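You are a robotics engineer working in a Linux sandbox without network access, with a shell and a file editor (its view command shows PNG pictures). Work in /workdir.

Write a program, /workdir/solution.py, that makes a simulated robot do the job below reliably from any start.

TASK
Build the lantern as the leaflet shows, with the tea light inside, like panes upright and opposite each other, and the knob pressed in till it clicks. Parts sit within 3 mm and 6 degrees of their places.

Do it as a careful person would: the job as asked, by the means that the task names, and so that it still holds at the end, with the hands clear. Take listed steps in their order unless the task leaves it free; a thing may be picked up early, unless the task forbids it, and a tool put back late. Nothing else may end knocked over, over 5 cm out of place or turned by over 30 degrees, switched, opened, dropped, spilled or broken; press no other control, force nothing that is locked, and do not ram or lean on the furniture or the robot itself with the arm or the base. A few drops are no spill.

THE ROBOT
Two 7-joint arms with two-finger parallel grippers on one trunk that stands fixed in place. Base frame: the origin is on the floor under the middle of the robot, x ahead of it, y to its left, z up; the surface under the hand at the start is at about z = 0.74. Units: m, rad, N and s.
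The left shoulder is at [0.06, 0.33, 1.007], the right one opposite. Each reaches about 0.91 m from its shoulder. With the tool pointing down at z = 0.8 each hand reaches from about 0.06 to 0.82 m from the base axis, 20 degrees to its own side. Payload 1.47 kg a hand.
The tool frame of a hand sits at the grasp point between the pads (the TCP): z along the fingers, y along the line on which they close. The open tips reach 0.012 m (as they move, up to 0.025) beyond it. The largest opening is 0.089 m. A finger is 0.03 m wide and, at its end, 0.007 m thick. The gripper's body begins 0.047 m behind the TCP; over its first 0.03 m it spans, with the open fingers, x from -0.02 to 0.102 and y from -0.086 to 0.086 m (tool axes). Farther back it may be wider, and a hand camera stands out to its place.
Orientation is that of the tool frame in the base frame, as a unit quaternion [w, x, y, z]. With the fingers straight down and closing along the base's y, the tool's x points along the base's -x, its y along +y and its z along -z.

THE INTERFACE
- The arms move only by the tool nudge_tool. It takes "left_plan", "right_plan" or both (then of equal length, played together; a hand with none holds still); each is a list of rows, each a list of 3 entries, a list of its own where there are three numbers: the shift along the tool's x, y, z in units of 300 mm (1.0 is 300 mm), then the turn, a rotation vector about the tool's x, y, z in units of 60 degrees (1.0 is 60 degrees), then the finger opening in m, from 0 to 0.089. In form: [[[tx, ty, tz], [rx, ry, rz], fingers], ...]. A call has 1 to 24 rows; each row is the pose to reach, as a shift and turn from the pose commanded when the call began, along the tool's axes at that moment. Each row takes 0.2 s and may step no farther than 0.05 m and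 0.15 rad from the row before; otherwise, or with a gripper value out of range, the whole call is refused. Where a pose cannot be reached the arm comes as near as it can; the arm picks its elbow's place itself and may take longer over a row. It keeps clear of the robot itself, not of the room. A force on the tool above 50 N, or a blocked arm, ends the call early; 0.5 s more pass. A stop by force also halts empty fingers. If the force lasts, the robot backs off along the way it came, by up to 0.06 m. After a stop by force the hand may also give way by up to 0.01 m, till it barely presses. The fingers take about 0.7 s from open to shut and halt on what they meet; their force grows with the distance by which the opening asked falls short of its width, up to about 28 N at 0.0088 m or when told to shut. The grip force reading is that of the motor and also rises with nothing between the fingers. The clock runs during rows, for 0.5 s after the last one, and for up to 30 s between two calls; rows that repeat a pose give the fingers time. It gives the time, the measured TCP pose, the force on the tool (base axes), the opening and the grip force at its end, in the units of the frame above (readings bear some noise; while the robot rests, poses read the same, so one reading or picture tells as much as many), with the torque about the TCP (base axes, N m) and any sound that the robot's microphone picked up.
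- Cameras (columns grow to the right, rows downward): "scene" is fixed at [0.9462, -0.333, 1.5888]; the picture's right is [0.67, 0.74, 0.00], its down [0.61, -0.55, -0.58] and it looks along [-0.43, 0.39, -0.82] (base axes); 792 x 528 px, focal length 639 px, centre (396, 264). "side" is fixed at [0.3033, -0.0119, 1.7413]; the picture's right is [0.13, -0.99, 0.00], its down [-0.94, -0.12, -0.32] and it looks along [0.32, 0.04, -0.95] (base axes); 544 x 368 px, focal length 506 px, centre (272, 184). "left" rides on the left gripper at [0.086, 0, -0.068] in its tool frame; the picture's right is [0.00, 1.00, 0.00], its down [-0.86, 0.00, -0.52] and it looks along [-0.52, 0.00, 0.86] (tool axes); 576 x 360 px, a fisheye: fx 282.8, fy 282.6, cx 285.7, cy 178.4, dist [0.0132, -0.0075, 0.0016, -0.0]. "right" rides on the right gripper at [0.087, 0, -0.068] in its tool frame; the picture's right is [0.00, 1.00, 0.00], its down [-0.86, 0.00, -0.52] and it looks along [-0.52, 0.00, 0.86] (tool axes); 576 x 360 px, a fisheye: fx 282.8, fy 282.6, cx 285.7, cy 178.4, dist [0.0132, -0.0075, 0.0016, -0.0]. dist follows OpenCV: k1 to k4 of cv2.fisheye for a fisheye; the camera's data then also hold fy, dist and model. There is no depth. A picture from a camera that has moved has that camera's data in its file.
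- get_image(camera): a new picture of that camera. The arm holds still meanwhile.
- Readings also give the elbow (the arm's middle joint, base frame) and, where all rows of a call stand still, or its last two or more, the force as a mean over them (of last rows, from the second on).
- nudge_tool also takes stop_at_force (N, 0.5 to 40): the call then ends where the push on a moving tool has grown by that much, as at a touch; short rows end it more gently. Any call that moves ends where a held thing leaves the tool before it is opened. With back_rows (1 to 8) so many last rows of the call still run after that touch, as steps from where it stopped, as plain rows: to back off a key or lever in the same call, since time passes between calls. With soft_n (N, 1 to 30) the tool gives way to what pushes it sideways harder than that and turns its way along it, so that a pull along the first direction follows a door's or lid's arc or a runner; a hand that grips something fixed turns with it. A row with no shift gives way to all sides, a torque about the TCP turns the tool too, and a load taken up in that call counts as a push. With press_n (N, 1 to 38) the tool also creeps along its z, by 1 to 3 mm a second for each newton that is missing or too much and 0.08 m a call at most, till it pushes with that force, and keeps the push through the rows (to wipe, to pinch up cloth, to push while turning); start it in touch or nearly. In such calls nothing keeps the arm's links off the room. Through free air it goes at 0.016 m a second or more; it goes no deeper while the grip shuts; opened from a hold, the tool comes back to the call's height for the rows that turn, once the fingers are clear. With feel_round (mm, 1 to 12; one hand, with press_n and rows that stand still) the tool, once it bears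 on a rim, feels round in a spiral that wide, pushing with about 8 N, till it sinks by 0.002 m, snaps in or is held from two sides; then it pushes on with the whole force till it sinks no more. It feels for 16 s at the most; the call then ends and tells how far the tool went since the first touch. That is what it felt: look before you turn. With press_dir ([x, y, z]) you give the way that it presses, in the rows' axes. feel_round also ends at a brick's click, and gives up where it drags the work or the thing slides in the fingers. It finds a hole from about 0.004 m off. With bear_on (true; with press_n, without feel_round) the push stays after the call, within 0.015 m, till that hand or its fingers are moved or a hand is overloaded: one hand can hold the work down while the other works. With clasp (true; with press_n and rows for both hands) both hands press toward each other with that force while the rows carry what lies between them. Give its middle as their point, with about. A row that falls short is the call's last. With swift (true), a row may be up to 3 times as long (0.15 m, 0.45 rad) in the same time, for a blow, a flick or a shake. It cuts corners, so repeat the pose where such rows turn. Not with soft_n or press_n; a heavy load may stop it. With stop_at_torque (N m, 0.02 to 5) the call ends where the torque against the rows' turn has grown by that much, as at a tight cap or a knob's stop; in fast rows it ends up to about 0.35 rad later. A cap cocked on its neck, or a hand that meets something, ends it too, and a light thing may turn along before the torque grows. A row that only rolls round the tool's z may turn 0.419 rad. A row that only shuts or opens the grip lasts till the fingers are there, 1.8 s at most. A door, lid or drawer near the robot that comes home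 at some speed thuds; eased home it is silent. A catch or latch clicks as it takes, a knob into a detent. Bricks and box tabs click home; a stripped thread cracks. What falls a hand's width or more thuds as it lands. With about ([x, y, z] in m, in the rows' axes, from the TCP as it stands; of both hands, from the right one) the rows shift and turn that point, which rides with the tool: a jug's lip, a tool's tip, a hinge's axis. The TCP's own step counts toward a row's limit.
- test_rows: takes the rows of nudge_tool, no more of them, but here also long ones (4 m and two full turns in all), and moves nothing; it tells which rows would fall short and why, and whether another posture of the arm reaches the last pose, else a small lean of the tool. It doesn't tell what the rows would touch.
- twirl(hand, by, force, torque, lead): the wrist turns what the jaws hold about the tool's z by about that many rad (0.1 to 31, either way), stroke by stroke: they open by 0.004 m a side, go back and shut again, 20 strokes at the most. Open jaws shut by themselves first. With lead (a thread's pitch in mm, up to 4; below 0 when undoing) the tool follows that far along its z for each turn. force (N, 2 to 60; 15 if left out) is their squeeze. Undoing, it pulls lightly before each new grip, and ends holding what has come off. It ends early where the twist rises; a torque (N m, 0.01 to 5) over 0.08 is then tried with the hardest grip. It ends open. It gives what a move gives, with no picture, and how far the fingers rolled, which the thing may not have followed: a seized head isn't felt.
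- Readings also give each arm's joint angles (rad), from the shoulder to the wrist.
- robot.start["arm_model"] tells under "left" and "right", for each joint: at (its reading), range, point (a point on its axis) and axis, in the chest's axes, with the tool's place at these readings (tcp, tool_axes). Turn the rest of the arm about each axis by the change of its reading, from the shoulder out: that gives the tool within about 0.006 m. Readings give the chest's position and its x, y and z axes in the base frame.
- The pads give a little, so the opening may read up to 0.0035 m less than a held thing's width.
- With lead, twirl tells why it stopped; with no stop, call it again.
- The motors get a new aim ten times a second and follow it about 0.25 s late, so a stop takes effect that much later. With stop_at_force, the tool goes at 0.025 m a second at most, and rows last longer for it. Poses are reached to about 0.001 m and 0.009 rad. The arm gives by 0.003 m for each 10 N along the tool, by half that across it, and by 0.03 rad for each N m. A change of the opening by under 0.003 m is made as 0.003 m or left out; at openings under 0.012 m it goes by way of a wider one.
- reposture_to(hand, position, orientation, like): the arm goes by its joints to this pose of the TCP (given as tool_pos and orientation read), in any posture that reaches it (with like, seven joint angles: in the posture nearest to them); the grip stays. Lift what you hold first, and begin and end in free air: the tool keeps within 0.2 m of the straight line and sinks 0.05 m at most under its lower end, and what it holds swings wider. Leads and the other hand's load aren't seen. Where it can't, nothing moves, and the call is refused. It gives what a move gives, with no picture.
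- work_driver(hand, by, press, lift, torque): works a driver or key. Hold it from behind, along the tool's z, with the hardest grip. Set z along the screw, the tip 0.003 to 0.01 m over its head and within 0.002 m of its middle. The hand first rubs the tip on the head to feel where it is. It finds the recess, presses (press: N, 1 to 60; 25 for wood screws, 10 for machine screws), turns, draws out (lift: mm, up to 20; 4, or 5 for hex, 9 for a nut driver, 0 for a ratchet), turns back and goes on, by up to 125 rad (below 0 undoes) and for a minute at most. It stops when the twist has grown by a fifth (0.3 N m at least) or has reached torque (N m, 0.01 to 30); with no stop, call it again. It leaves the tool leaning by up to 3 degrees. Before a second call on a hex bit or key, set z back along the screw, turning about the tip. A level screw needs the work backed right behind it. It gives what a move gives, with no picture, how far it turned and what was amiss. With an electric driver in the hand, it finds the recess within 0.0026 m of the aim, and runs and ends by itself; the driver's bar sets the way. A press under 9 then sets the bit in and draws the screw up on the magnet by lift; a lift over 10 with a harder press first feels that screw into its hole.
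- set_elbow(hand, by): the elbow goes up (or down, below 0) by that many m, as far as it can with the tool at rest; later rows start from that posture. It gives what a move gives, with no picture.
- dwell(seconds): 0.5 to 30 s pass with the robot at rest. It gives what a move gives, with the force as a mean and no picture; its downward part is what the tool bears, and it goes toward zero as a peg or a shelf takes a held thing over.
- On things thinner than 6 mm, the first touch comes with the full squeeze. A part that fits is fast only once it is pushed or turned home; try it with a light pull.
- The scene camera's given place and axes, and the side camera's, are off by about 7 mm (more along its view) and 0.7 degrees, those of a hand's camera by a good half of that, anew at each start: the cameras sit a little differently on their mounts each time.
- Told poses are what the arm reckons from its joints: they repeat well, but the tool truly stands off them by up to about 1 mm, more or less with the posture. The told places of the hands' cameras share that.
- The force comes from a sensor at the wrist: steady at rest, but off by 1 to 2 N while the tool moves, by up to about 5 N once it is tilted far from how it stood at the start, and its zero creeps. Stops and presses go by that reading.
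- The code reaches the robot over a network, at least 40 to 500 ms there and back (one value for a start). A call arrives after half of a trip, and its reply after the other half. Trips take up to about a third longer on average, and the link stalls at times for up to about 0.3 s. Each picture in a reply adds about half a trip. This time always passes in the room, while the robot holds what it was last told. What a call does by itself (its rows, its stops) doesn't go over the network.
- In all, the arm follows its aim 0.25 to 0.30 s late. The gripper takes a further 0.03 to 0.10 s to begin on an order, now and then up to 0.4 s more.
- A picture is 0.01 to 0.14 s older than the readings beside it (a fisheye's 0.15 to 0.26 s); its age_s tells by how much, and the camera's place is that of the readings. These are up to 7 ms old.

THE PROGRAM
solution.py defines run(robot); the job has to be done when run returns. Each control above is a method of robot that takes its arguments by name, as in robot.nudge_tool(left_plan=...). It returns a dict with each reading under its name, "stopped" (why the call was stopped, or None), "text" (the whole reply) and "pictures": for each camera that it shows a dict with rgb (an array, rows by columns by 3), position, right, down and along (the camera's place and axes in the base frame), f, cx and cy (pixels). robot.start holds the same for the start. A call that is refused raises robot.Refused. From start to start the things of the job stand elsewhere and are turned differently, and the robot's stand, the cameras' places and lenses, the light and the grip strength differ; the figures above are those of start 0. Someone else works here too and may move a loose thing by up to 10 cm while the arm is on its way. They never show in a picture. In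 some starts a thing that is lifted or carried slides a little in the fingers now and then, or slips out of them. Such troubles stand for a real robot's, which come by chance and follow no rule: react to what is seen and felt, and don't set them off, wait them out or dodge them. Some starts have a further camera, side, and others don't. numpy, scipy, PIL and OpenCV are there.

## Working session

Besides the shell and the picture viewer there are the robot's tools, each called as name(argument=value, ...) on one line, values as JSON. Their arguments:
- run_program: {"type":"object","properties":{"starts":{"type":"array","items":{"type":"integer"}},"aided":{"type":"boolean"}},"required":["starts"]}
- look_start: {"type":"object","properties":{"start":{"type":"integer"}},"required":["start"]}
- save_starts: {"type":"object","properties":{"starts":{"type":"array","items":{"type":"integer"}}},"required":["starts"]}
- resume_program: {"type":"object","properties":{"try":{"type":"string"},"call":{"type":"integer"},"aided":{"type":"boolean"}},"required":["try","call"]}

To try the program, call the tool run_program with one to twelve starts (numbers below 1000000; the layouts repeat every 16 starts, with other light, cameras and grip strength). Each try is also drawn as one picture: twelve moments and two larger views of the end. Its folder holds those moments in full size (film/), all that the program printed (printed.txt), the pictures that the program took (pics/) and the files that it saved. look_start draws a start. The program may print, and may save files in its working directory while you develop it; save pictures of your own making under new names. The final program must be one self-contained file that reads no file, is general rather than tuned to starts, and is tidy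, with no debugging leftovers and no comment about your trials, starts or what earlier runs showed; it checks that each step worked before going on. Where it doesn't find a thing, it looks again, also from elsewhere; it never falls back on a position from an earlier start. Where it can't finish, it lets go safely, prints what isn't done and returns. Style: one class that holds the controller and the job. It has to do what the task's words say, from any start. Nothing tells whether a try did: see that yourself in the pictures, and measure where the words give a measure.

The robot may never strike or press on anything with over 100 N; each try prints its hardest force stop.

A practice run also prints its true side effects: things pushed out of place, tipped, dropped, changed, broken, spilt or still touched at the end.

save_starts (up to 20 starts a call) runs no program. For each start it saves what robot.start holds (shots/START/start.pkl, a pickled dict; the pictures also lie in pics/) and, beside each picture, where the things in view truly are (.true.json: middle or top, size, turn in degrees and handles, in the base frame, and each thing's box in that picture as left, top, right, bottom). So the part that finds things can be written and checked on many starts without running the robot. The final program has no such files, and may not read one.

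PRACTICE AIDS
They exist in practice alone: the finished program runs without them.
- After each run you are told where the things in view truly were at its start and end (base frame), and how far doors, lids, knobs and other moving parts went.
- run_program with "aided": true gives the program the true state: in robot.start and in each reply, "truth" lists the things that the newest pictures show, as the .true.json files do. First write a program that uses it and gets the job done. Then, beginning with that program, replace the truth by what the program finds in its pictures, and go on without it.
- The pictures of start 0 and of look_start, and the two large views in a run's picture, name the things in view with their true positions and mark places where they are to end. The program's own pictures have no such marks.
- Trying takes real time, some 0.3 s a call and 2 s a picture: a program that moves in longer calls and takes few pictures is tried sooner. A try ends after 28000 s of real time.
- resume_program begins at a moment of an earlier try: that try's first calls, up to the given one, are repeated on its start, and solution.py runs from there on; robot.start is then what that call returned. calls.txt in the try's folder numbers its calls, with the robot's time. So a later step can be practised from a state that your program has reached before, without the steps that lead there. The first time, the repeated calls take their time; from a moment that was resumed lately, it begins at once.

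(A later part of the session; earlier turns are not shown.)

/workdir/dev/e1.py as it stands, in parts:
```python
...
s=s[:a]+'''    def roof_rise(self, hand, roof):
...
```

run_program(starts=[208,209,210,211,212,213,214,215,216,217])

```text
start 208: the program ran to its end; ended at 1196 s after 461 calls; force stops 0; side effects: none; picture: runs/036_start208/film.png
truly, at the start (base frame, m): lantern base middle [0.594, 0.035, 0.747], turned 102.0 degrees; grooved post middle [0.716, 0.367, 0.808], turned 87.0 degrees; grooved post middle [0.714, 0.315, 0.808], turned 177.0 degrees; grooved post middle [0.712, 0.263, 0.808], turned 87.0 degrees; grooved post middle [0.709, 0.211, 0.808], turned 177.0 degrees; battery tea light middle [0.479, 0.021, 0.76], turned -19.0 degrees; red star pane middle [0.639, -0.096, 0.797], turned 17.0 degrees; green tree pane middle [0.669, -0.191, 0.797], turned 17.0 degrees; red star pane middle [0.654, -0.143, 0.797], turned 17.0 degrees; green tree pane middle [0.684, -0.239, 0.797], turned 17.0 degrees; top frame middle [0.503, 0.368, 0.757], turned -52.0 degrees; lantern roof middle [0.436, -0.101, 0.76], turned 102.0 degrees; brass knob middle [0.752, 0.442, 0.747], turned 65.0 degrees; frame rest middle [0.503, 0.368, 0.747], turned -52.0 degrees; post block middle [0.712, 0.263, 0.748], turned -93.0 degrees
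truly, at the end (base frame, m): lantern base middle [0.595, 0.035, 0.747], turned 102.0 degrees; grooved post middle [0.562, -0.014, 0.806], turned 12.0 degrees; grooved post middle [0.545, 0.068, 0.806], turned -78.0 degrees; grooved post middle [0.645, 0.003, 0.806], turned 102.0 degrees; grooved post middle [0.627, 0.085, 0.806], turned -168.0 degrees; battery tea light middle [0.595, 0.035, 0.765], turned 12.0 degrees; red star pane middle [0.604, -0.006, 0.806], turned 12.0 degrees; green tree pane middle [0.554, 0.026, 0.806], turned 102.0 degrees; red star pane middle [0.587, 0.077, 0.806], turned 12.0 degrees; green tree pane middle [0.636, 0.044, 0.806], turned 102.0 degrees; top frame middle [0.595, 0.035, 0.862], turned -78.0 degrees; lantern roof middle [0.595, 0.034, 0.88], turned 102.0 degrees; brass knob middle [0.595, 0.034, 0.909], turned -48.0 degrees; frame rest middle [0.503, 0.367, 0.747], turned -52.0 degrees
The lantern is built.

start 209: the program ran to its end; ended at 908 s after 432 calls; force stops 0; side effects: none; picture: runs/036_start209/film.png
truly, at the start (base frame, m): lantern base middle [0.512, 0.087, 0.747], turned -13.0 degrees; grooved post middle [0.678, 0.413, 0.808], turned 85.0 degrees; grooved post middle [0.674, 0.361, 0.808], turned 175.0 degrees; grooved post middle [0.669, 0.309, 0.808], turned 85.0 degrees; grooved post middle [0.665, 0.257, 0.808], turned 175.0 degrees; battery tea light middle [0.446, 0.269, 0.76], turned 112.0 degrees; red star pane middle [0.707, 0.071, 0.797], turned 1.0 degrees; green tree pane middle [0.709, -0.029, 0.797], turned 1.0 degrees; red star pane middle [0.708, 0.021, 0.797], turned 1.0 degrees; green tree pane middle [0.71, -0.079, 0.797], turned 1.0 degrees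; top frame middle [0.47, 0.463, 0.757], turned -86.0 degrees; lantern roof middle [0.619, -0.177, 0.76], turned -176.0 degrees; brass knob middle [0.605, 0.238, 0.747], turned -53.0 degrees; frame rest middle [0.47, 0.463, 0.747], turned -86.0 degrees; post block middle [0.67, 0.309, 0.748], turned -95.0 degrees; pane block middle [0.709, -0.002, 0.751], turned -89.0 degrees
truly, at the end (base frame, m): lantern base middle [0.513, 0.087, 0.747], turned -13.0 degrees; grooved post middle [0.462, 0.056, 0.806], turned -10.0 degrees; grooved post middle [0.481, 0.138, 0.807], turned -104.0 degrees; grooved post middle [0.544, 0.036, 0.807], turned 75.0 degrees; grooved post middle [0.563, 0.118, 0.806], turned 168.0 degrees; red star pane middle [0.553, 0.077, 0.806], turned 77.0 degrees; green tree pane middle [0.503, 0.046, 0.806], turned -13.0 degrees; red star pane middle [0.472, 0.097, 0.806], turned 76.0 degrees; green tree pane middle [0.522, 0.128, 0.806], turned -14.0 degrees; top frame middle [0.512, 0.087, 0.863], turned -103.0 degrees; lantern roof middle [0.512, 0.086, 0.88], turned 167.0 degrees; brass knob middle [0.512, 0.086, 0.909], turned -126.0 degrees; frame rest middle [0.47, 0.463, 0.747], turned -86.0 degrees
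The lantern is built.

start 210: the program ran to its end; ended at 1038 s after 490 calls; force stops 1, the hardest at 50 N; side effects: none; picture: runs/036_start210/film.png
truly, at the start (base frame, m): lantern base middle [0.623, 0.004, 0.747], turned 92.0 degrees; grooved post middle [0.667, 0.377, 0.808], turned 76.0 degrees; grooved post middle [0.654, 0.327, 0.808], turned 166.0 degrees; grooved post middle [0.641, 0.277, 0.808], turned 76.0 degrees; grooved post middle [0.629, 0.226, 0.808], turned 166.0 degrees; battery tea light middle [0.472, 0.459, 0.76], turned -10.0 degrees; red star pane middle [0.555, -0.145, 0.797], turned 22.0 degrees; green tree pane middle [0.592, -0.238, 0.797], turned 22.0 degrees; red star pane middle [0.574, -0.191, 0.797], turned 22.0 degrees; green tree pane middle [0.61, -0.284, 0.797], turned 22.0 degrees; top frame middle [0.446, 0.289, 0.757], turned -96.0 degrees; lantern roof middle [0.422, -0.139, 0.76], turned -7.0 degrees; brass knob middle [0.546, 0.21, 0.747], turned -161.0 degrees; pane block middle [0.582, -0.213, 0.751], turned -68.0 degrees
truly, at the end (base frame, m): lantern base middle [0.623, 0.004, 0.747], turned 91.0 degrees; grooved post middle [0.667, -0.036, 0.806], turned 91.0 degrees; grooved post middle [0.581, 0.046, 0.806], turned -87.0 degrees; grooved post middle [0.583, -0.039, 0.806], turned 0.0 degrees; grooved post middle [0.665, 0.047, 0.806], turned -178.0 degrees; battery tea light middle [0.624, 0.005, 0.765], turned -8.0 degrees; red star pane middle [0.625, -0.038, 0.806], turned 1.0 degrees; green tree pane middle [0.582, 0.004, 0.806], turned 91.0 degrees; red star pane middle [0.623, 0.047, 0.806], turned 1.0 degrees; green tree pane middle [0.665, 0.005, 0.806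], turned 91.0 degrees; top frame middle [0.624, 0.005, 0.862], turned -89.0 degrees; lantern roof middle [0.623, 0.005, 0.88], turned 2.0 degrees; brass knob middle [0.623, 0.005, 0.909], turned -148.0 degrees; frame rest middle [0.446, 0.289, 0.747], turned -96.0 degrees
The lantern is built.

start 211: the program ran to its end; ended at 1273 s after 546 calls; force stops 0; side effects: none; picture: runs/036_start211/film.png
truly, at the start (base frame, m): lantern base middle [0.479, -0.047, 0.747], turned -71.0 degrees; grooved post middle [0.629, 0.499, 0.808], turned 120.0 degrees; grooved post middle [0.655, 0.454, 0.808], turned -150.0 degrees; grooved post middle [0.681, 0.409, 0.808], turned 120.0 degrees; grooved post middle [0.707, 0.364, 0.808], turned -150.0 degrees; battery tea light middle [0.588, 0.17, 0.76], turned -65.0 degrees; red star pane middle [0.702, 0.006, 0.797], turned -22.0 degrees; green tree pane middle [0.664, -0.086, 0.797], turned -22.0 degrees; red star pane middle [0.683, -0.04, 0.797], turned -22.0 degrees; green tree pane middle [0.645, -0.132, 0.797], turned -22.0 degrees; top frame middle [0.46, 0.453, 0.757], turned -111.0 degrees; lantern roof middle [0.46, 0.137, 0.76], turned 45.0 degrees; brass knob middle [0.53, 0.283, 0.747], turned 160.0 degrees; pane block middle [0.674, -0.062, 0.751], turned -112.0 degrees; frame rest middle [0.46, 0.453, 0.747], turned -111.0 degrees; leaflet middle [0.919, 0.07, 0.873], turned -87.0 degrees
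truly, at the end (base frame, m): lantern base middle [0.48, -0.047, 0.747], turned -71.0 degrees; grooved post middle [0.427, -0.021, 0.806], turned 20.0 degrees; grooved post middle [0.454, -0.101, 0.807], turned 19.0 degrees; grooved post middle [0.534, -0.073, 0.806], turned 109.0 degrees; grooved post middle [0.507, 0.007, 0.806], turned -161.0 degrees; battery tea light middle [0.481, -0.046, 0.765], turned -108.0 degrees; red star pane middle [0.494, -0.087, 0.806], turned 19.0 degrees; green tree pane middle [0.441, -0.061, 0.806], turned -71.0 degrees; red star pane middle [0.467, -0.007, 0.806], turned 19.0 degrees; green tree pane middle [0.52, -0.033, 0.806], turned -71.0 degrees; top frame middle [0.48, -0.047, 0.863], turned -161.0 degrees; lantern roof middle [0.481, -0.046, 0.88], turned 19.0 degrees; brass knob middle [0.481, -0.046, 0.909], turned 64.0 degrees; frame rest middle [0.461, 0.453, 0.747], turned -111.0 degrees
Setback: the post slipped out of the fingers.
Setback: the post slipped out of the fingers.
The lantern is built.

start 212: the program ran to its end; ended at 1084 s after 486 calls; force stops 0; side effects: none; picture: runs/036_start212/film.png
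truly, at the start (base frame, m): lantern base middle [0.477, 0.169, 0.747], turned 49.0 degrees; grooved post middle [0.636, 0.551, 0.808], turned 83.0 degrees; grooved post middle [0.63, 0.499, 0.808], turned 173.0 degrees; grooved post middle [0.624, 0.448, 0.808], turned 83.0 degrees; grooved post middle [0.618, 0.396, 0.808], turned 173.0 degrees; battery tea light middle [0.709, 0.179, 0.76], turned -53.0 degrees; red star pane middle [0.64, 0.014, 0.797], turned -21.0 degrees; green tree pane middle [0.604, -0.079, 0.797], turned -21.0 degrees; red star pane middle [0.622, -0.032, 0.797], turned -21.0 degrees; green tree pane middle [0.586, -0.126, 0.797], turned -21.0 degrees; top frame middle [0.492, 0.455, 0.757], turned -94.0 degrees; lantern roof middle [0.465, -0.078, 0.76], turned 63.0 degrees; brass knob middle [0.747, 0.256, 0.747], turned 119.0 degrees; frame rest middle [0.492, 0.455, 0.747], turned -94.0 degrees; post block middle [0.624, 0.448, 0.748], turned -97.0 degrees
truly, at the end (base frame, m): lantern base middle [0.476, 0.169, 0.747], turned 48.0 degrees; grooved post middle [0.417, 0.166, 0.806], turned -42.0 degrees; grooved post middle [0.474, 0.229, 0.806], turned -131.0 degrees; grooved post middle [0.479, 0.11, 0.806], turned 48.0 degrees; grooved post middle [0.535, 0.172, 0.806], turned 138.0 degrees; battery tea light middle [0.477, 0.17, 0.765], turned -115.0 degrees; red star pane middle [0.508, 0.141, 0.806], turned 48.0 degrees; green tree pane middle [0.448, 0.138, 0.806], turned -42.0 degrees; red star pane middle [0.446, 0.198, 0.806], turned 48.0 degrees; green tree pane middle [0.504, 0.201, 0.806], turned -42.0 degrees; top frame middle [0.477, 0.169, 0.863], turned -132.0 degrees; lantern roof middle [0.477, 0.171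, 0.88], turned 48.0 degrees; brass knob middle [0.477, 0.171, 0.909], turned 64.0 degrees; frame rest middle [0.491, 0.455, 0.747], turned -94.0 degrees; post block middle [0.624, 0.448, 0.748], turned -97.0 degrees
The lantern is built.

start 213: the program ran to its end; ended at 1148 s after 497 calls; force stops 0; side effects: none; picture: runs/036_start213/film.png
truly, at the start (base frame, m): lantern base middle [0.52, 0.033, 0.747], turned -7.0 degrees; grooved post middle [0.759, 0.376, 0.808], turned 81.0 degrees; grooved post middle [0.75, 0.325, 0.808], turned 171.0 degrees; grooved post middle [0.742, 0.274, 0.808], turned 81.0 degrees; grooved post middle [0.734, 0.223, 0.808], turned 171.0 degrees; battery tea light middle [0.475, 0.181, 0.76], turned -84.0 degrees; red star pane middle [0.605, -0.161, 0.797], turned -6.0 degrees; green tree pane middle [0.595, -0.26, 0.797], turned -6.0 degrees; red star pane middle [0.6, -0.211, 0.797], turned -6.0 degrees; green tree pane middle [0.59, -0.31, 0.797], turned -6.0 degrees; top frame middle [0.593, 0.239, 0.757], turned -89.0 degrees; lantern roof middle [0.681, -0.023, 0.76], turned -178.0 degrees; brass knob middle [0.658, 0.064, 0.747], turned -128.0 degrees; frame rest middle [0.593, 0.239, 0.747], turned -89.0 degrees; post block middle [0.742, 0.274, 0.748], turned -99.0 degrees; pane block middle [0.598, -0.234, 0.751], turned -96.0 degrees
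truly, at the end (base frame, m): lantern base middle [0.52, 0.033, 0.747], turned -7.0 degrees; grooved post middle [0.473, -0.003, 0.806], turned -8.0 degrees; grooved post middle [0.484, 0.08, 0.806], turned -97.0 degrees; grooved post middle [0.557, -0.014, 0.806], turned 84.0 degrees; grooved post middle [0.567, 0.07, 0.806], turned 174.0 degrees; battery tea light middle [0.52, 0.034, 0.765], turned -79.0 degrees; red star pane middle [0.479, 0.038, 0.806], turned 83.0 degrees; green tree pane middle [0.515, -0.009, 0.806], turned -7.0 degrees; red star pane middle [0.562, 0.028, 0.806], turned 83.0 degrees; green tree pane middle [0.525, 0.075, 0.806], turned -7.0 degrees; top frame middle [0.52, 0.033, 0.863], turned -97.0 degrees; lantern roof middle [0.52, 0.033, 0.88], turned 173.0 degrees; brass knob middle [0.52, 0.033, 0.909], turned -126.0 degrees
Setback: no post is to be seen.
The lantern is built.

start 214: the program ran to its end; ended at 1191 s after 501 calls; force stops 0; side effects: none; picture: runs/036_start214/film.png
truly, at the start (base frame, m): lantern base middle [0.517, 0.006, 0.747], turned 50.0 degrees; grooved post middle [0.657, 0.167, 0.808], turned 99.0 degrees; grooved post middle [0.666, 0.115, 0.808], turned -171.0 degrees; grooved post middle [0.674, 0.064, 0.808], turned 99.0 degrees; grooved post middle [0.682, 0.012, 0.808], turned -171.0 degrees; battery tea light middle [0.649, 0.265, 0.76], turned -172.0 degrees; red star pane middle [0.664, -0.216, 0.797], turned 4.0 degrees; green tree pane middle [0.67, -0.316, 0.797], turned 4.0 degrees; red star pane middle [0.667, -0.266, 0.797], turned 4.0 degrees; green tree pane middle [0.673, -0.366, 0.797], turned 4.0 degrees; top frame middle [0.52, 0.184, 0.757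], turned -77.0 degrees; lantern roof middle [0.484, -0.154, 0.76], turned -107.0 degrees; brass knob middle [0.714, 0.036, 0.747], turned 31.0 degrees; pane block middle [0.668, -0.29, 0.751], turned -86.0 degrees
truly, at the end (base frame, m): lantern base middle [0.517, 0.005, 0.747], turned 50.0 degrees; grooved post middle [0.458, 0.0, 0.806], turned -41.0 degrees; grooved post middle [0.512, 0.064, 0.806], turned -128.0 degrees; grooved post middle [0.522, -0.055, 0.806], turned 51.0 degrees; grooved post middle [0.576, 0.01, 0.806], turned 140.0 degrees; battery tea light middle [0.516, 0.005, 0.765], turned 173.0 degrees; red star pane middle [0.549, -0.022, 0.806], turned 50.0 degrees; green tree pane middle [0.49, -0.027, 0.806], turned -40.0 degrees; red star pane middle [0.485, 0.031, 0.806], turned 49.0 degrees; green tree pane middle [0.545, 0.037, 0.806], turned -40.0 degrees; top frame middle [0.517, 0.005, 0.863], turned -130.0 degrees; lantern roof middle [0.517, 0.006, 0.88], turned -130.0 degrees; brass knob middle [0.517, 0.006, 0.909], turned 5.0 degrees
Setback: the knob could not be grasped as it lay.
The lantern is built.

start 215: the program ran to its end; ended at 1052 s after 462 calls; force stops 0; side effects: none; picture: runs/036_start215/film.png
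truly, at the start (base frame, m): lantern base middle [0.554, -0.028, 0.747], turned 117.0 degrees; grooved post middle [0.703, 0.276, 0.808], turned 96.0 degrees; grooved post middle [0.709, 0.225, 0.808], turned -174.0 degrees; grooved post middle [0.715, 0.173, 0.808], turned 96.0 degrees; grooved post middle [0.72, 0.121, 0.808], turned -174.0 degrees; battery tea light middle [0.412, -0.043, 0.76], turned 23.0 degrees; red star pane middle [0.662, -0.262, 0.797], turned -4.0 degrees; green tree pane middle [0.655, -0.362, 0.797], turned -4.0 degrees; red star pane middle [0.658, -0.312, 0.797], turned -4.0 degrees; green tree pane middle [0.651, -0.412, 0.797], turned -4.0 degrees; top frame middle [0.536, 0.203, 0.757], turned -102.0 degrees; lantern roof middle [0.527, -0.224, 0.76], turned 85.0 degrees; brass knob middle [0.575, 0.338, 0.747], turned 169.0 degrees; frame rest middle [0.536, 0.203, 0.747], turned -102.0 degrees; post block middle [0.715, 0.173, 0.748], turned -84.0 degrees; leaflet middle [0.893, 0.02, 0.873], turned -83.0 degrees
truly, at the end (base frame, m): lantern base middle [0.554, -0.028, 0.747], turned 117.0 degrees; grooved post middle [0.498, -0.01, 0.806], turned -62.0 degrees; grooved post middle [0.536, -0.085, 0.806], turned 27.0 degrees; grooved post middle [0.611, -0.047, 0.807], turned 120.0 degrees; grooved post middle [0.572, 0.028, 0.806], turned -153.0 degrees; battery tea light middle [0.554, -0.028, 0.765], turned 58.0 degrees; red star pane middle [0.573, -0.066, 0.806], turned 27.0 degrees; green tree pane middle [0.517, -0.048, 0.806], turned 117.0 degrees; red star pane middle [0.535, 0.009, 0.806], turned 27.0 degrees; green tree pane middle [0.591, -0.01, 0.806], turned 117.0 degrees; top frame middle [0.555, -0.029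, 0.863], turned -152.0 degrees; lantern roof middle [0.554, -0.028, 0.88], turned 117.0 degrees; brass knob middle [0.554, -0.028, 0.909], turned -138.0 degrees
The lantern is built.

start 216: the program ran to its end; ended at 1255 s after 536 calls; force stops 0; side effects: none; picture: runs/036_start216/film.png
truly, at the start (base frame, m): lantern base middle [0.562, 0.026, 0.747], turned 98.0 degrees; grooved post middle [0.625, 0.353, 0.808], turned 121.0 degrees; grooved post middle [0.652, 0.308, 0.808], turned -149.0 degrees; grooved post middle [0.678, 0.263, 0.808], turned 121.0 degrees; grooved post middle [0.705, 0.218, 0.808], turned -149.0 degrees; battery tea light middle [0.46, -0.102, 0.76], turned 7.0 degrees; red star pane middle [0.654, -0.166, 0.797], turned -8.0 degrees; green tree pane middle [0.641, -0.265, 0.797], turned -8.0 degrees; red star pane middle [0.647, -0.216, 0.797], turned -8.0 degrees; green tree pane middle [0.634, -0.315, 0.797], turned -8.0 degrees; top frame middle [0.495, 0.298, 0.757], turned -84.0 degrees; lantern roof middle [0.484, -0.259, 0.76], turned 139.0 degrees; brass knob middle [0.695, 0.115, 0.747], turned -172.0 degrees; frame rest middle [0.495, 0.298, 0.747], turned -84.0 degrees; post block middle [0.678, 0.263, 0.748], turned -59.0 degrees
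truly, at the end (base frame, m): lantern base middle [0.562, 0.027, 0.747], turned 98.0 degrees; grooved post middle [0.526, -0.021, 0.806], turned 8.0 degrees; grooved post middle [0.515, 0.063, 0.806], turned -81.0 degrees; grooved post middle [0.609, -0.009, 0.806], turned 98.0 degrees; grooved post middle [0.598, 0.074, 0.806], turned -173.0 degrees; battery tea light middle [0.562, 0.028, 0.765], turned 34.0 degrees; red star pane middle [0.567, -0.015, 0.806], turned 7.0 degrees; green tree pane middle [0.521, 0.021, 0.806], turned 97.0 degrees; red star pane middle [0.556, 0.069, 0.806], turned 8.0 degrees; green tree pane middle [0.604, 0.033, 0.806], turned 97.0 degrees; top frame middle [0.562, 0.027, 0.862], turned -82.0 degrees; lantern roof middle [0.562, 0.028, 0.88], turned -172.0 degrees; brass knob middle [0.562, 0.028, 0.909], turned -110.0 degrees; frame rest middle [0.495, 0.297, 0.747], turned -84.0 degrees
Setback: the post slipped out of the fingers.
The lantern is built.

start 217: the program ran to its end; ended at 1051 s after 486 calls; force stops 0; side effects: none; picture: runs/036_start217/film.png
truly, at the start (base frame, m): lantern base middle [0.551, -0.069, 0.747], turned -178.0 degrees; grooved post middle [0.71, 0.322, 0.808], turned 82.0 degrees; grooved post middle [0.703, 0.271, 0.808], turned 172.0 degrees; grooved post middle [0.696, 0.219, 0.808], turned 82.0 degrees; grooved post middle [0.689, 0.168, 0.808], turned 172.0 degrees; battery tea light middle [0.801, 0.176, 0.76], turned -74.0 degrees; red star pane middle [0.686, -0.211, 0.797], turned 15.0 degrees; green tree pane middle [0.713, -0.307, 0.797], turned 15.0 degrees; red star pane middle [0.7, -0.259, 0.797], turned 15.0 degrees; green tree pane middle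 [0.726, -0.356, 0.797], turned 15.0 degrees; top frame middle [0.558, 0.182, 0.757], turned -97.0 degrees; lantern roof middle [0.51, -0.221, 0.76], turned -6.0 degrees; brass knob middle [0.764, 0.032, 0.747], turned -180.0 degrees; pane block middle [0.706, -0.282, 0.751], turned -75.0 degrees
truly, at the end (base frame, m): lantern base middle [0.552, -0.069, 0.747], turned -178.0 degrees; grooved post middle [0.509, -0.028, 0.806], turned -89.0 degrees; grooved post middle [0.596, -0.11, 0.806], turned 91.0 degrees; grooved post middle [0.511, -0.113, 0.807], turned 2.0 degrees; grooved post middle [0.593, -0.026, 0.806], turned -178.0 degrees; battery tea light middle [0.553, -0.069, 0.765], turned -60.0 degrees; red star pane middle [0.554, -0.111, 0.806], turned 2.0 degrees; green tree pane middle [0.51, -0.071, 0.806], turned 92.0 degrees; red star pane middle [0.551, -0.027, 0.806], turned 1.0 degrees; green tree pane middle [0.595, -0.068, 0.806], turned 92.0 degrees; top frame middle [0.552, -0.069, 0.863], turned -88.0 degrees; lantern roof middle [0.553, -0.07, 0.88], turned 2.0 degrees; brass knob middle [0.553, -0.07, 0.909], turned -132.0 degrees
The lantern is built.
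```

```bash
cd /workdir; cmp solution.py runs/036_start209/solution.py && echo same; cp solution.py /workdir/dev/final_036.py; ls runs/036_start209 | tr '\n' ' '; ls runs/036_start209/pics | tail -22 | tr '\n' ' '; echo; ls runs/036_start211/pics | tail -22 | tr '\n' ' '; grep -c get_image runs/036_start209/calls.txt
```

```text
same
calls.txt film film.png pics printed.txt solution.py 442_left.json 442_left.png 443_right.json 443_right.png 452_right.json 452_right.png 454_right.json 454_right.png 458_left.json 458_left.png 459_right.json 459_right.png 463_left.json 463_left.png 464_right.json 464_right.png 474_left.json 474_left.png 476_left.json 476_left.png 478_left.json 478_left.png 
569_right.json 569_right.png 571_right.json 571_right.png 573_right.json 573_right.png 575_right.json 575_right.png 579_left.json 579_left.png 581_left.json 581_left.png 584_right.json 584_right.png 585_left.json 585_left.png 596_right.json 596_right.png 598_right.json 598_right.png 600_right.json 600_right.png 151
```

```bash
cd /workdir; ls; cmp solution.py dev/final_036.py && echo same; wc solution.py; ls runs/036_start209/pics | head -5; ls runs/036_start209/pics | wc -l; cat runs/036_start209/printed.txt
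```

```text
build.sh
dev
pics
runs
shots
solution.py
src
start0
view
same
  1845  13105 105644 solution.py
000_left.json
000_left.png
000_right.json
000_right.png
000_scene.json
310
The lantern is built.
```

```bash
cd /workdir; cat runs/036_start209/calls.txt | cut -c1-160 | head -150; ls runs/036_start209/pics | tr '\n' ' '
```

```text
1 4.4 s reposture_to
2 8.6 s reposture_to
3 11.8 s nudge_tool
4 11.9 s get_image
5 16.7 s nudge_tool
6 16.8 s get_image
7 20.3 s nudge_tool
8 20.4 s get_image
9 25.5 s nudge_tool
10 25.6 s get_image
11 28.6 s nudge_tool
12 28.7 s get_image
13 33.4 s nudge_tool
14 33.5 s get_image
15 37.3 s nudge_tool
16 40.9 s nudge_tool
17 41.0 s get_image
18 45.8 s nudge_tool
19 45.9 s get_image
20 49.6 s nudge_tool
21 49.7 s get_image
22 55.3 s nudge_tool
23 55.4 s get_image
24 59.2 s nudge_tool
25 59.3 s get_image
26 64.5 s nudge_tool
27 64.6 s get_image
28 68.1 s nudge_tool
29 68.2 s get_image
30 70.1 s nudge_tool
31 70.2 s get_image
32 73.8 s nudge_tool
33 73.9 s get_image
34 79.5 s nudge_tool
35 83.6 s nudge_tool
36 83.7 s get_image
37 87.3 s nudge_tool
38 87.4 s get_image
39 90.9 s nudge_tool
40 91.0 s get_image
41 94.6 s nudge_tool
42 94.7 s get_image
43 97.2 s nudge_tool
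44 97.3 s get_image
45 123.3 s nudge_tool
46 123.4 s get_image
47 128.1 s nudge_tool
48 128.2 s get_image
49 130.7 s nudge_tool
50 136.2 s nudge_tool
51 136.3 s get_image
52 137.6 s nudge_tool
53 140.2 s nudge_tool
54 141.6 s nudge_tool
55 143.6 s nudge_tool
56 146.3 s nudge_tool
57 151.0 s nudge_tool
58 151.1 s get_image
59 151.3 s get_image
60 153.5 s nudge_tool
61 154.9 s nudge_tool
62 156.3 s nudge_tool
63 159.0 s nudge_tool
64 160.4 s nudge_tool
65 162.5 s nudge_tool
66 162.6 s get_image
67 162.8 s get_image
68 167.5 s nudge_tool
69 170.8 s nudge_tool
70 170.9 s get_image
71 175.1 s nudge_tool
72 175.2 s get_image
73 179.2 s nudge_tool
74 179.3 s get_image
75 182.5 s nudge_tool
76 184.9 s nudge_tool
77 185.0 s get_image
78 186.2 s nudge_tool
79 189.0 s nudge_tool
80 190.4 s nudge_tool
81 192.9 s nudge_tool
82 195.6 s nudge_tool
83 201.5 s nudge_tool
84 205.5 s nudge_tool
85 205.6 s get_image
86 205.8 s get_image
87 208.3 s nudge_tool
88 208.4 s get_image
89 208.7 s get_image
90 210.9 s nudge_tool
91 214.0 s nudge_tool
92 215.4 s nudge_tool
93 217.5 s nudge_tool
94 217.6 s get_image
95 217.8 s get_image
96 223.9 s nudge_tool
97 227.5 s nudge_tool
98 230.4 s nudge_tool
99 230.6 s get_image
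100 235.3 s nudge_tool
101 235.4 s get_image
102 238.3 s nudge_tool
103 243.8 s nudge_tool
104 243.9 s get_image
105 245.2 s nudge_tool
106 247.8 s nudge_tool
107 249.2 s nudge_tool
108 251.7 s nudge_tool
109 256.4 s nudge_tool
110 262.6 s nudge_tool
111 266.8 s nudge_tool
112 266.9 s get_image
113 267.2 s get_image
114 269.6 s nudge_tool
115 269.7 s get_image
116 269.9 s get_image
117 272.2 s nudge_tool
118 273.6 s nudge_tool
119 276.6 s nudge_tool
120 278.1 s nudge_tool
121 279.9 s nudge_tool
122 280.0 s get_image
123 280.2 s get_image
124 286.7 s nudge_tool
125 291.1 s nudge_tool
126 295.1 s nudge_tool
127 295.1 s get_image
128 299.8 s nudge_tool
129 299.9 s get_image
130 303.6 s nudge_tool
131 303.8 s get_image
132 306.3 s nudge_tool
133 308.9 s nudge_tool
134 309.0 s get_image
135 310.2 s nudge_tool
136 312.8 s nudge_tool
137 314.4 s nudge_tool
138 316.9 s nudge_tool
139 320.6 s nudge_tool
140 325.5 s nudge_tool
141 325.6 s get_image
142 325.8 s get_image
143 327.8 s nudge_tool
144 327.9 s get_image
145 328.1 s get_image
146 329.9 s nudge_tool
147 331.3 s nudge_tool
148 333.5 s nudge_tool
149 334.5 s nudge_tool
150 334.6 s get_image
000_left.json 000_left.png 000_right.json 000_right.png 000_scene.json 000_scene.png 000_side.json 000_side.png 005_left.json 005_left.png 008_left.json 008_left.png 010_left.json 010_left.png 013_left.json 013_left.png 015_left.json 015_left.png 018_left.json 018_left.png 022_right.json 022_right.png 024_right.json 024_right.png 027_right.json 027_right.png 030_right.json 030_right.png 032_right.json 032_right.png 035_right.json 035_right.png 037_right.json 037_right.png 040_right.json 040_right.png 042_right.json 042_right.png 046_left.json 046_left.png 049_left.json 049_left.png 051_left.json 051_left.png 054_left.json 054_left.png 056_left.json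 056_left.png 059_left.json 059_left.png 061_left.json 061_left.png 065_left.json 065_left.png 074_left.json 074_left.png 075_right.json 075_right.png 083_left.json 083_left.png 084_right.json 084_right.png 088_left.json 088_left.png 090_left.json 090_left.png 093_left.json 093_left.png 096_left.json 096_left.png 106_left.json 106_left.png 107_right.json 107_right.png 109_left.json 109_left.png 110_right.json 110_right.png 116_left.json 116_left.png 117_right.json 117_right.png 122_left.json 122_left.png 124_left.json 124_left.png 128_left.json 128_left.png 137_left.json 137_left.png 138_right.json 138_right.png 140_left.json 140_left.png 141_right.json 141_right.png 148_left.json 148_left.png 149_right.json 149_right.png 154_left.json 154_left.png 156_left.json 156_left.png 158_left.json 158_left.png 161_left.json 161_left.png 169_left.json 169_left.png 170_right.json 170_right.png 172_left.json 172_left.png 173_right.json 173_right.png 179_left.json 179_left.png 180_right.json 180_right.png 185_left.json 185_left.png 186_right.json 186_right.png 190_left.json 190_left.png 192_left.json 192_left.png 195_left.json 195_left.png 204_left.json 204_left.png 205_right.json 205_right.png 207_left.json 207_left.png 208_right.json 208_right.png 214_left.json 214_left.png 215_right.json 215_right.png 220_left.json 220_left.png 222_left.json 222_left.png 225_left.json 225_left.png 233_left.json 233_left.png 234_right.json 234_right.png 236_left.json 236_left.png 237_right.json 237_right.png 242_left.json 242_left.png 243_right.json 243_right.png 246_left.json 246_left.png 247_right.json 247_right.png 250_left.json 250_left.png 251_right.json 251_right.png 254_left.json 254_left.png 256_left.json 256_left.png 263_left.json 263_left.png 265_left.json 265_left.png 267_left.json 267_left.png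 270_left.json 270_left.png 274_left.json 274_left.png 283_left.json 283_left.png 284_right.json 284_right.png 286_left.json 286_left.png 287_right.json 287_right.png 293_left.json 293_left.png 294_right.json 294_right.png 297_left.json 297_left.png 298_right.json 298_right.png 302_left.json 302_left.png 303_right.json 303_right.png 306_right.json 306_right.png 308_right.json 308_right.png 311_right.json 311_right.png 319_right.json 319_right.png 320_left.json 320_left.png 322_right.json 322_right.png 323_left.json 323_left.png 327_right.json 327_right.png 328_left.json 328_left.png 331_right.json 331_right.png 332_left.json 332_left.png 335_right.json 335_right.png 336_left.json 336_left.png 340_right.json 340_right.png 343_right.json 343_right.png 346_right.json 346_right.png 354_right.json 354_right.png 355_left.json 355_left.png 357_right.json 357_right.png 358_left.json 358_left.png 364_right.json 364_right.png 365_left.json 365_left.png 368_right.json 368_right.png 369_left.json 369_left.png 372_right.json 372_right.png 373_left.json 373_left.png 378_left.json 378_left.png 380_left.json 380_left.png 383_left.json 383_left.png 391_left.json 391_left.png 392_right.json 392_right.png 399_left.json 399_left.png 400_right.json 400_right.png 403_right.json 403_right.png 405_right.json 405_right.png 408_right.json 408_right.png 415_right.json 415_right.png 416_left.json 416_left.png 423_right.json 423_right.png 424_left.json 424_left.png 427_left.json 427_left.png 429_left.json 429_left.png 433_left.json 433_left.png 442_left.json 442_left.png 443_right.json 443_right.png 452_right.json 452_right.png 454_right.json 454_right.png 458_left.json 458_left.png 459_right.json 459_right.png 463_left.json 463_left.png 464_right.json 464_right.png 474_left.json 474_left.png 476_left.json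 476_left.png 478_left.json 478_left.png 
```

```bash
cd /workdir; python -c "
from PIL import Image
n=['088_left','340_right','343_right','368_right','372_right','378_left','403_right','405_right','476_left']
W,H=576,360
im=Image.new('RGB',(W*3,H*3))
for i,k in enumerate(n):
    im.paste(Image.open('runs/036_start209/pics/%s.png'%k).convert('RGB'),((i%3)*W,(i//3)*H))
im.save('view/chk209.png')"
```

```text
(no output)
```

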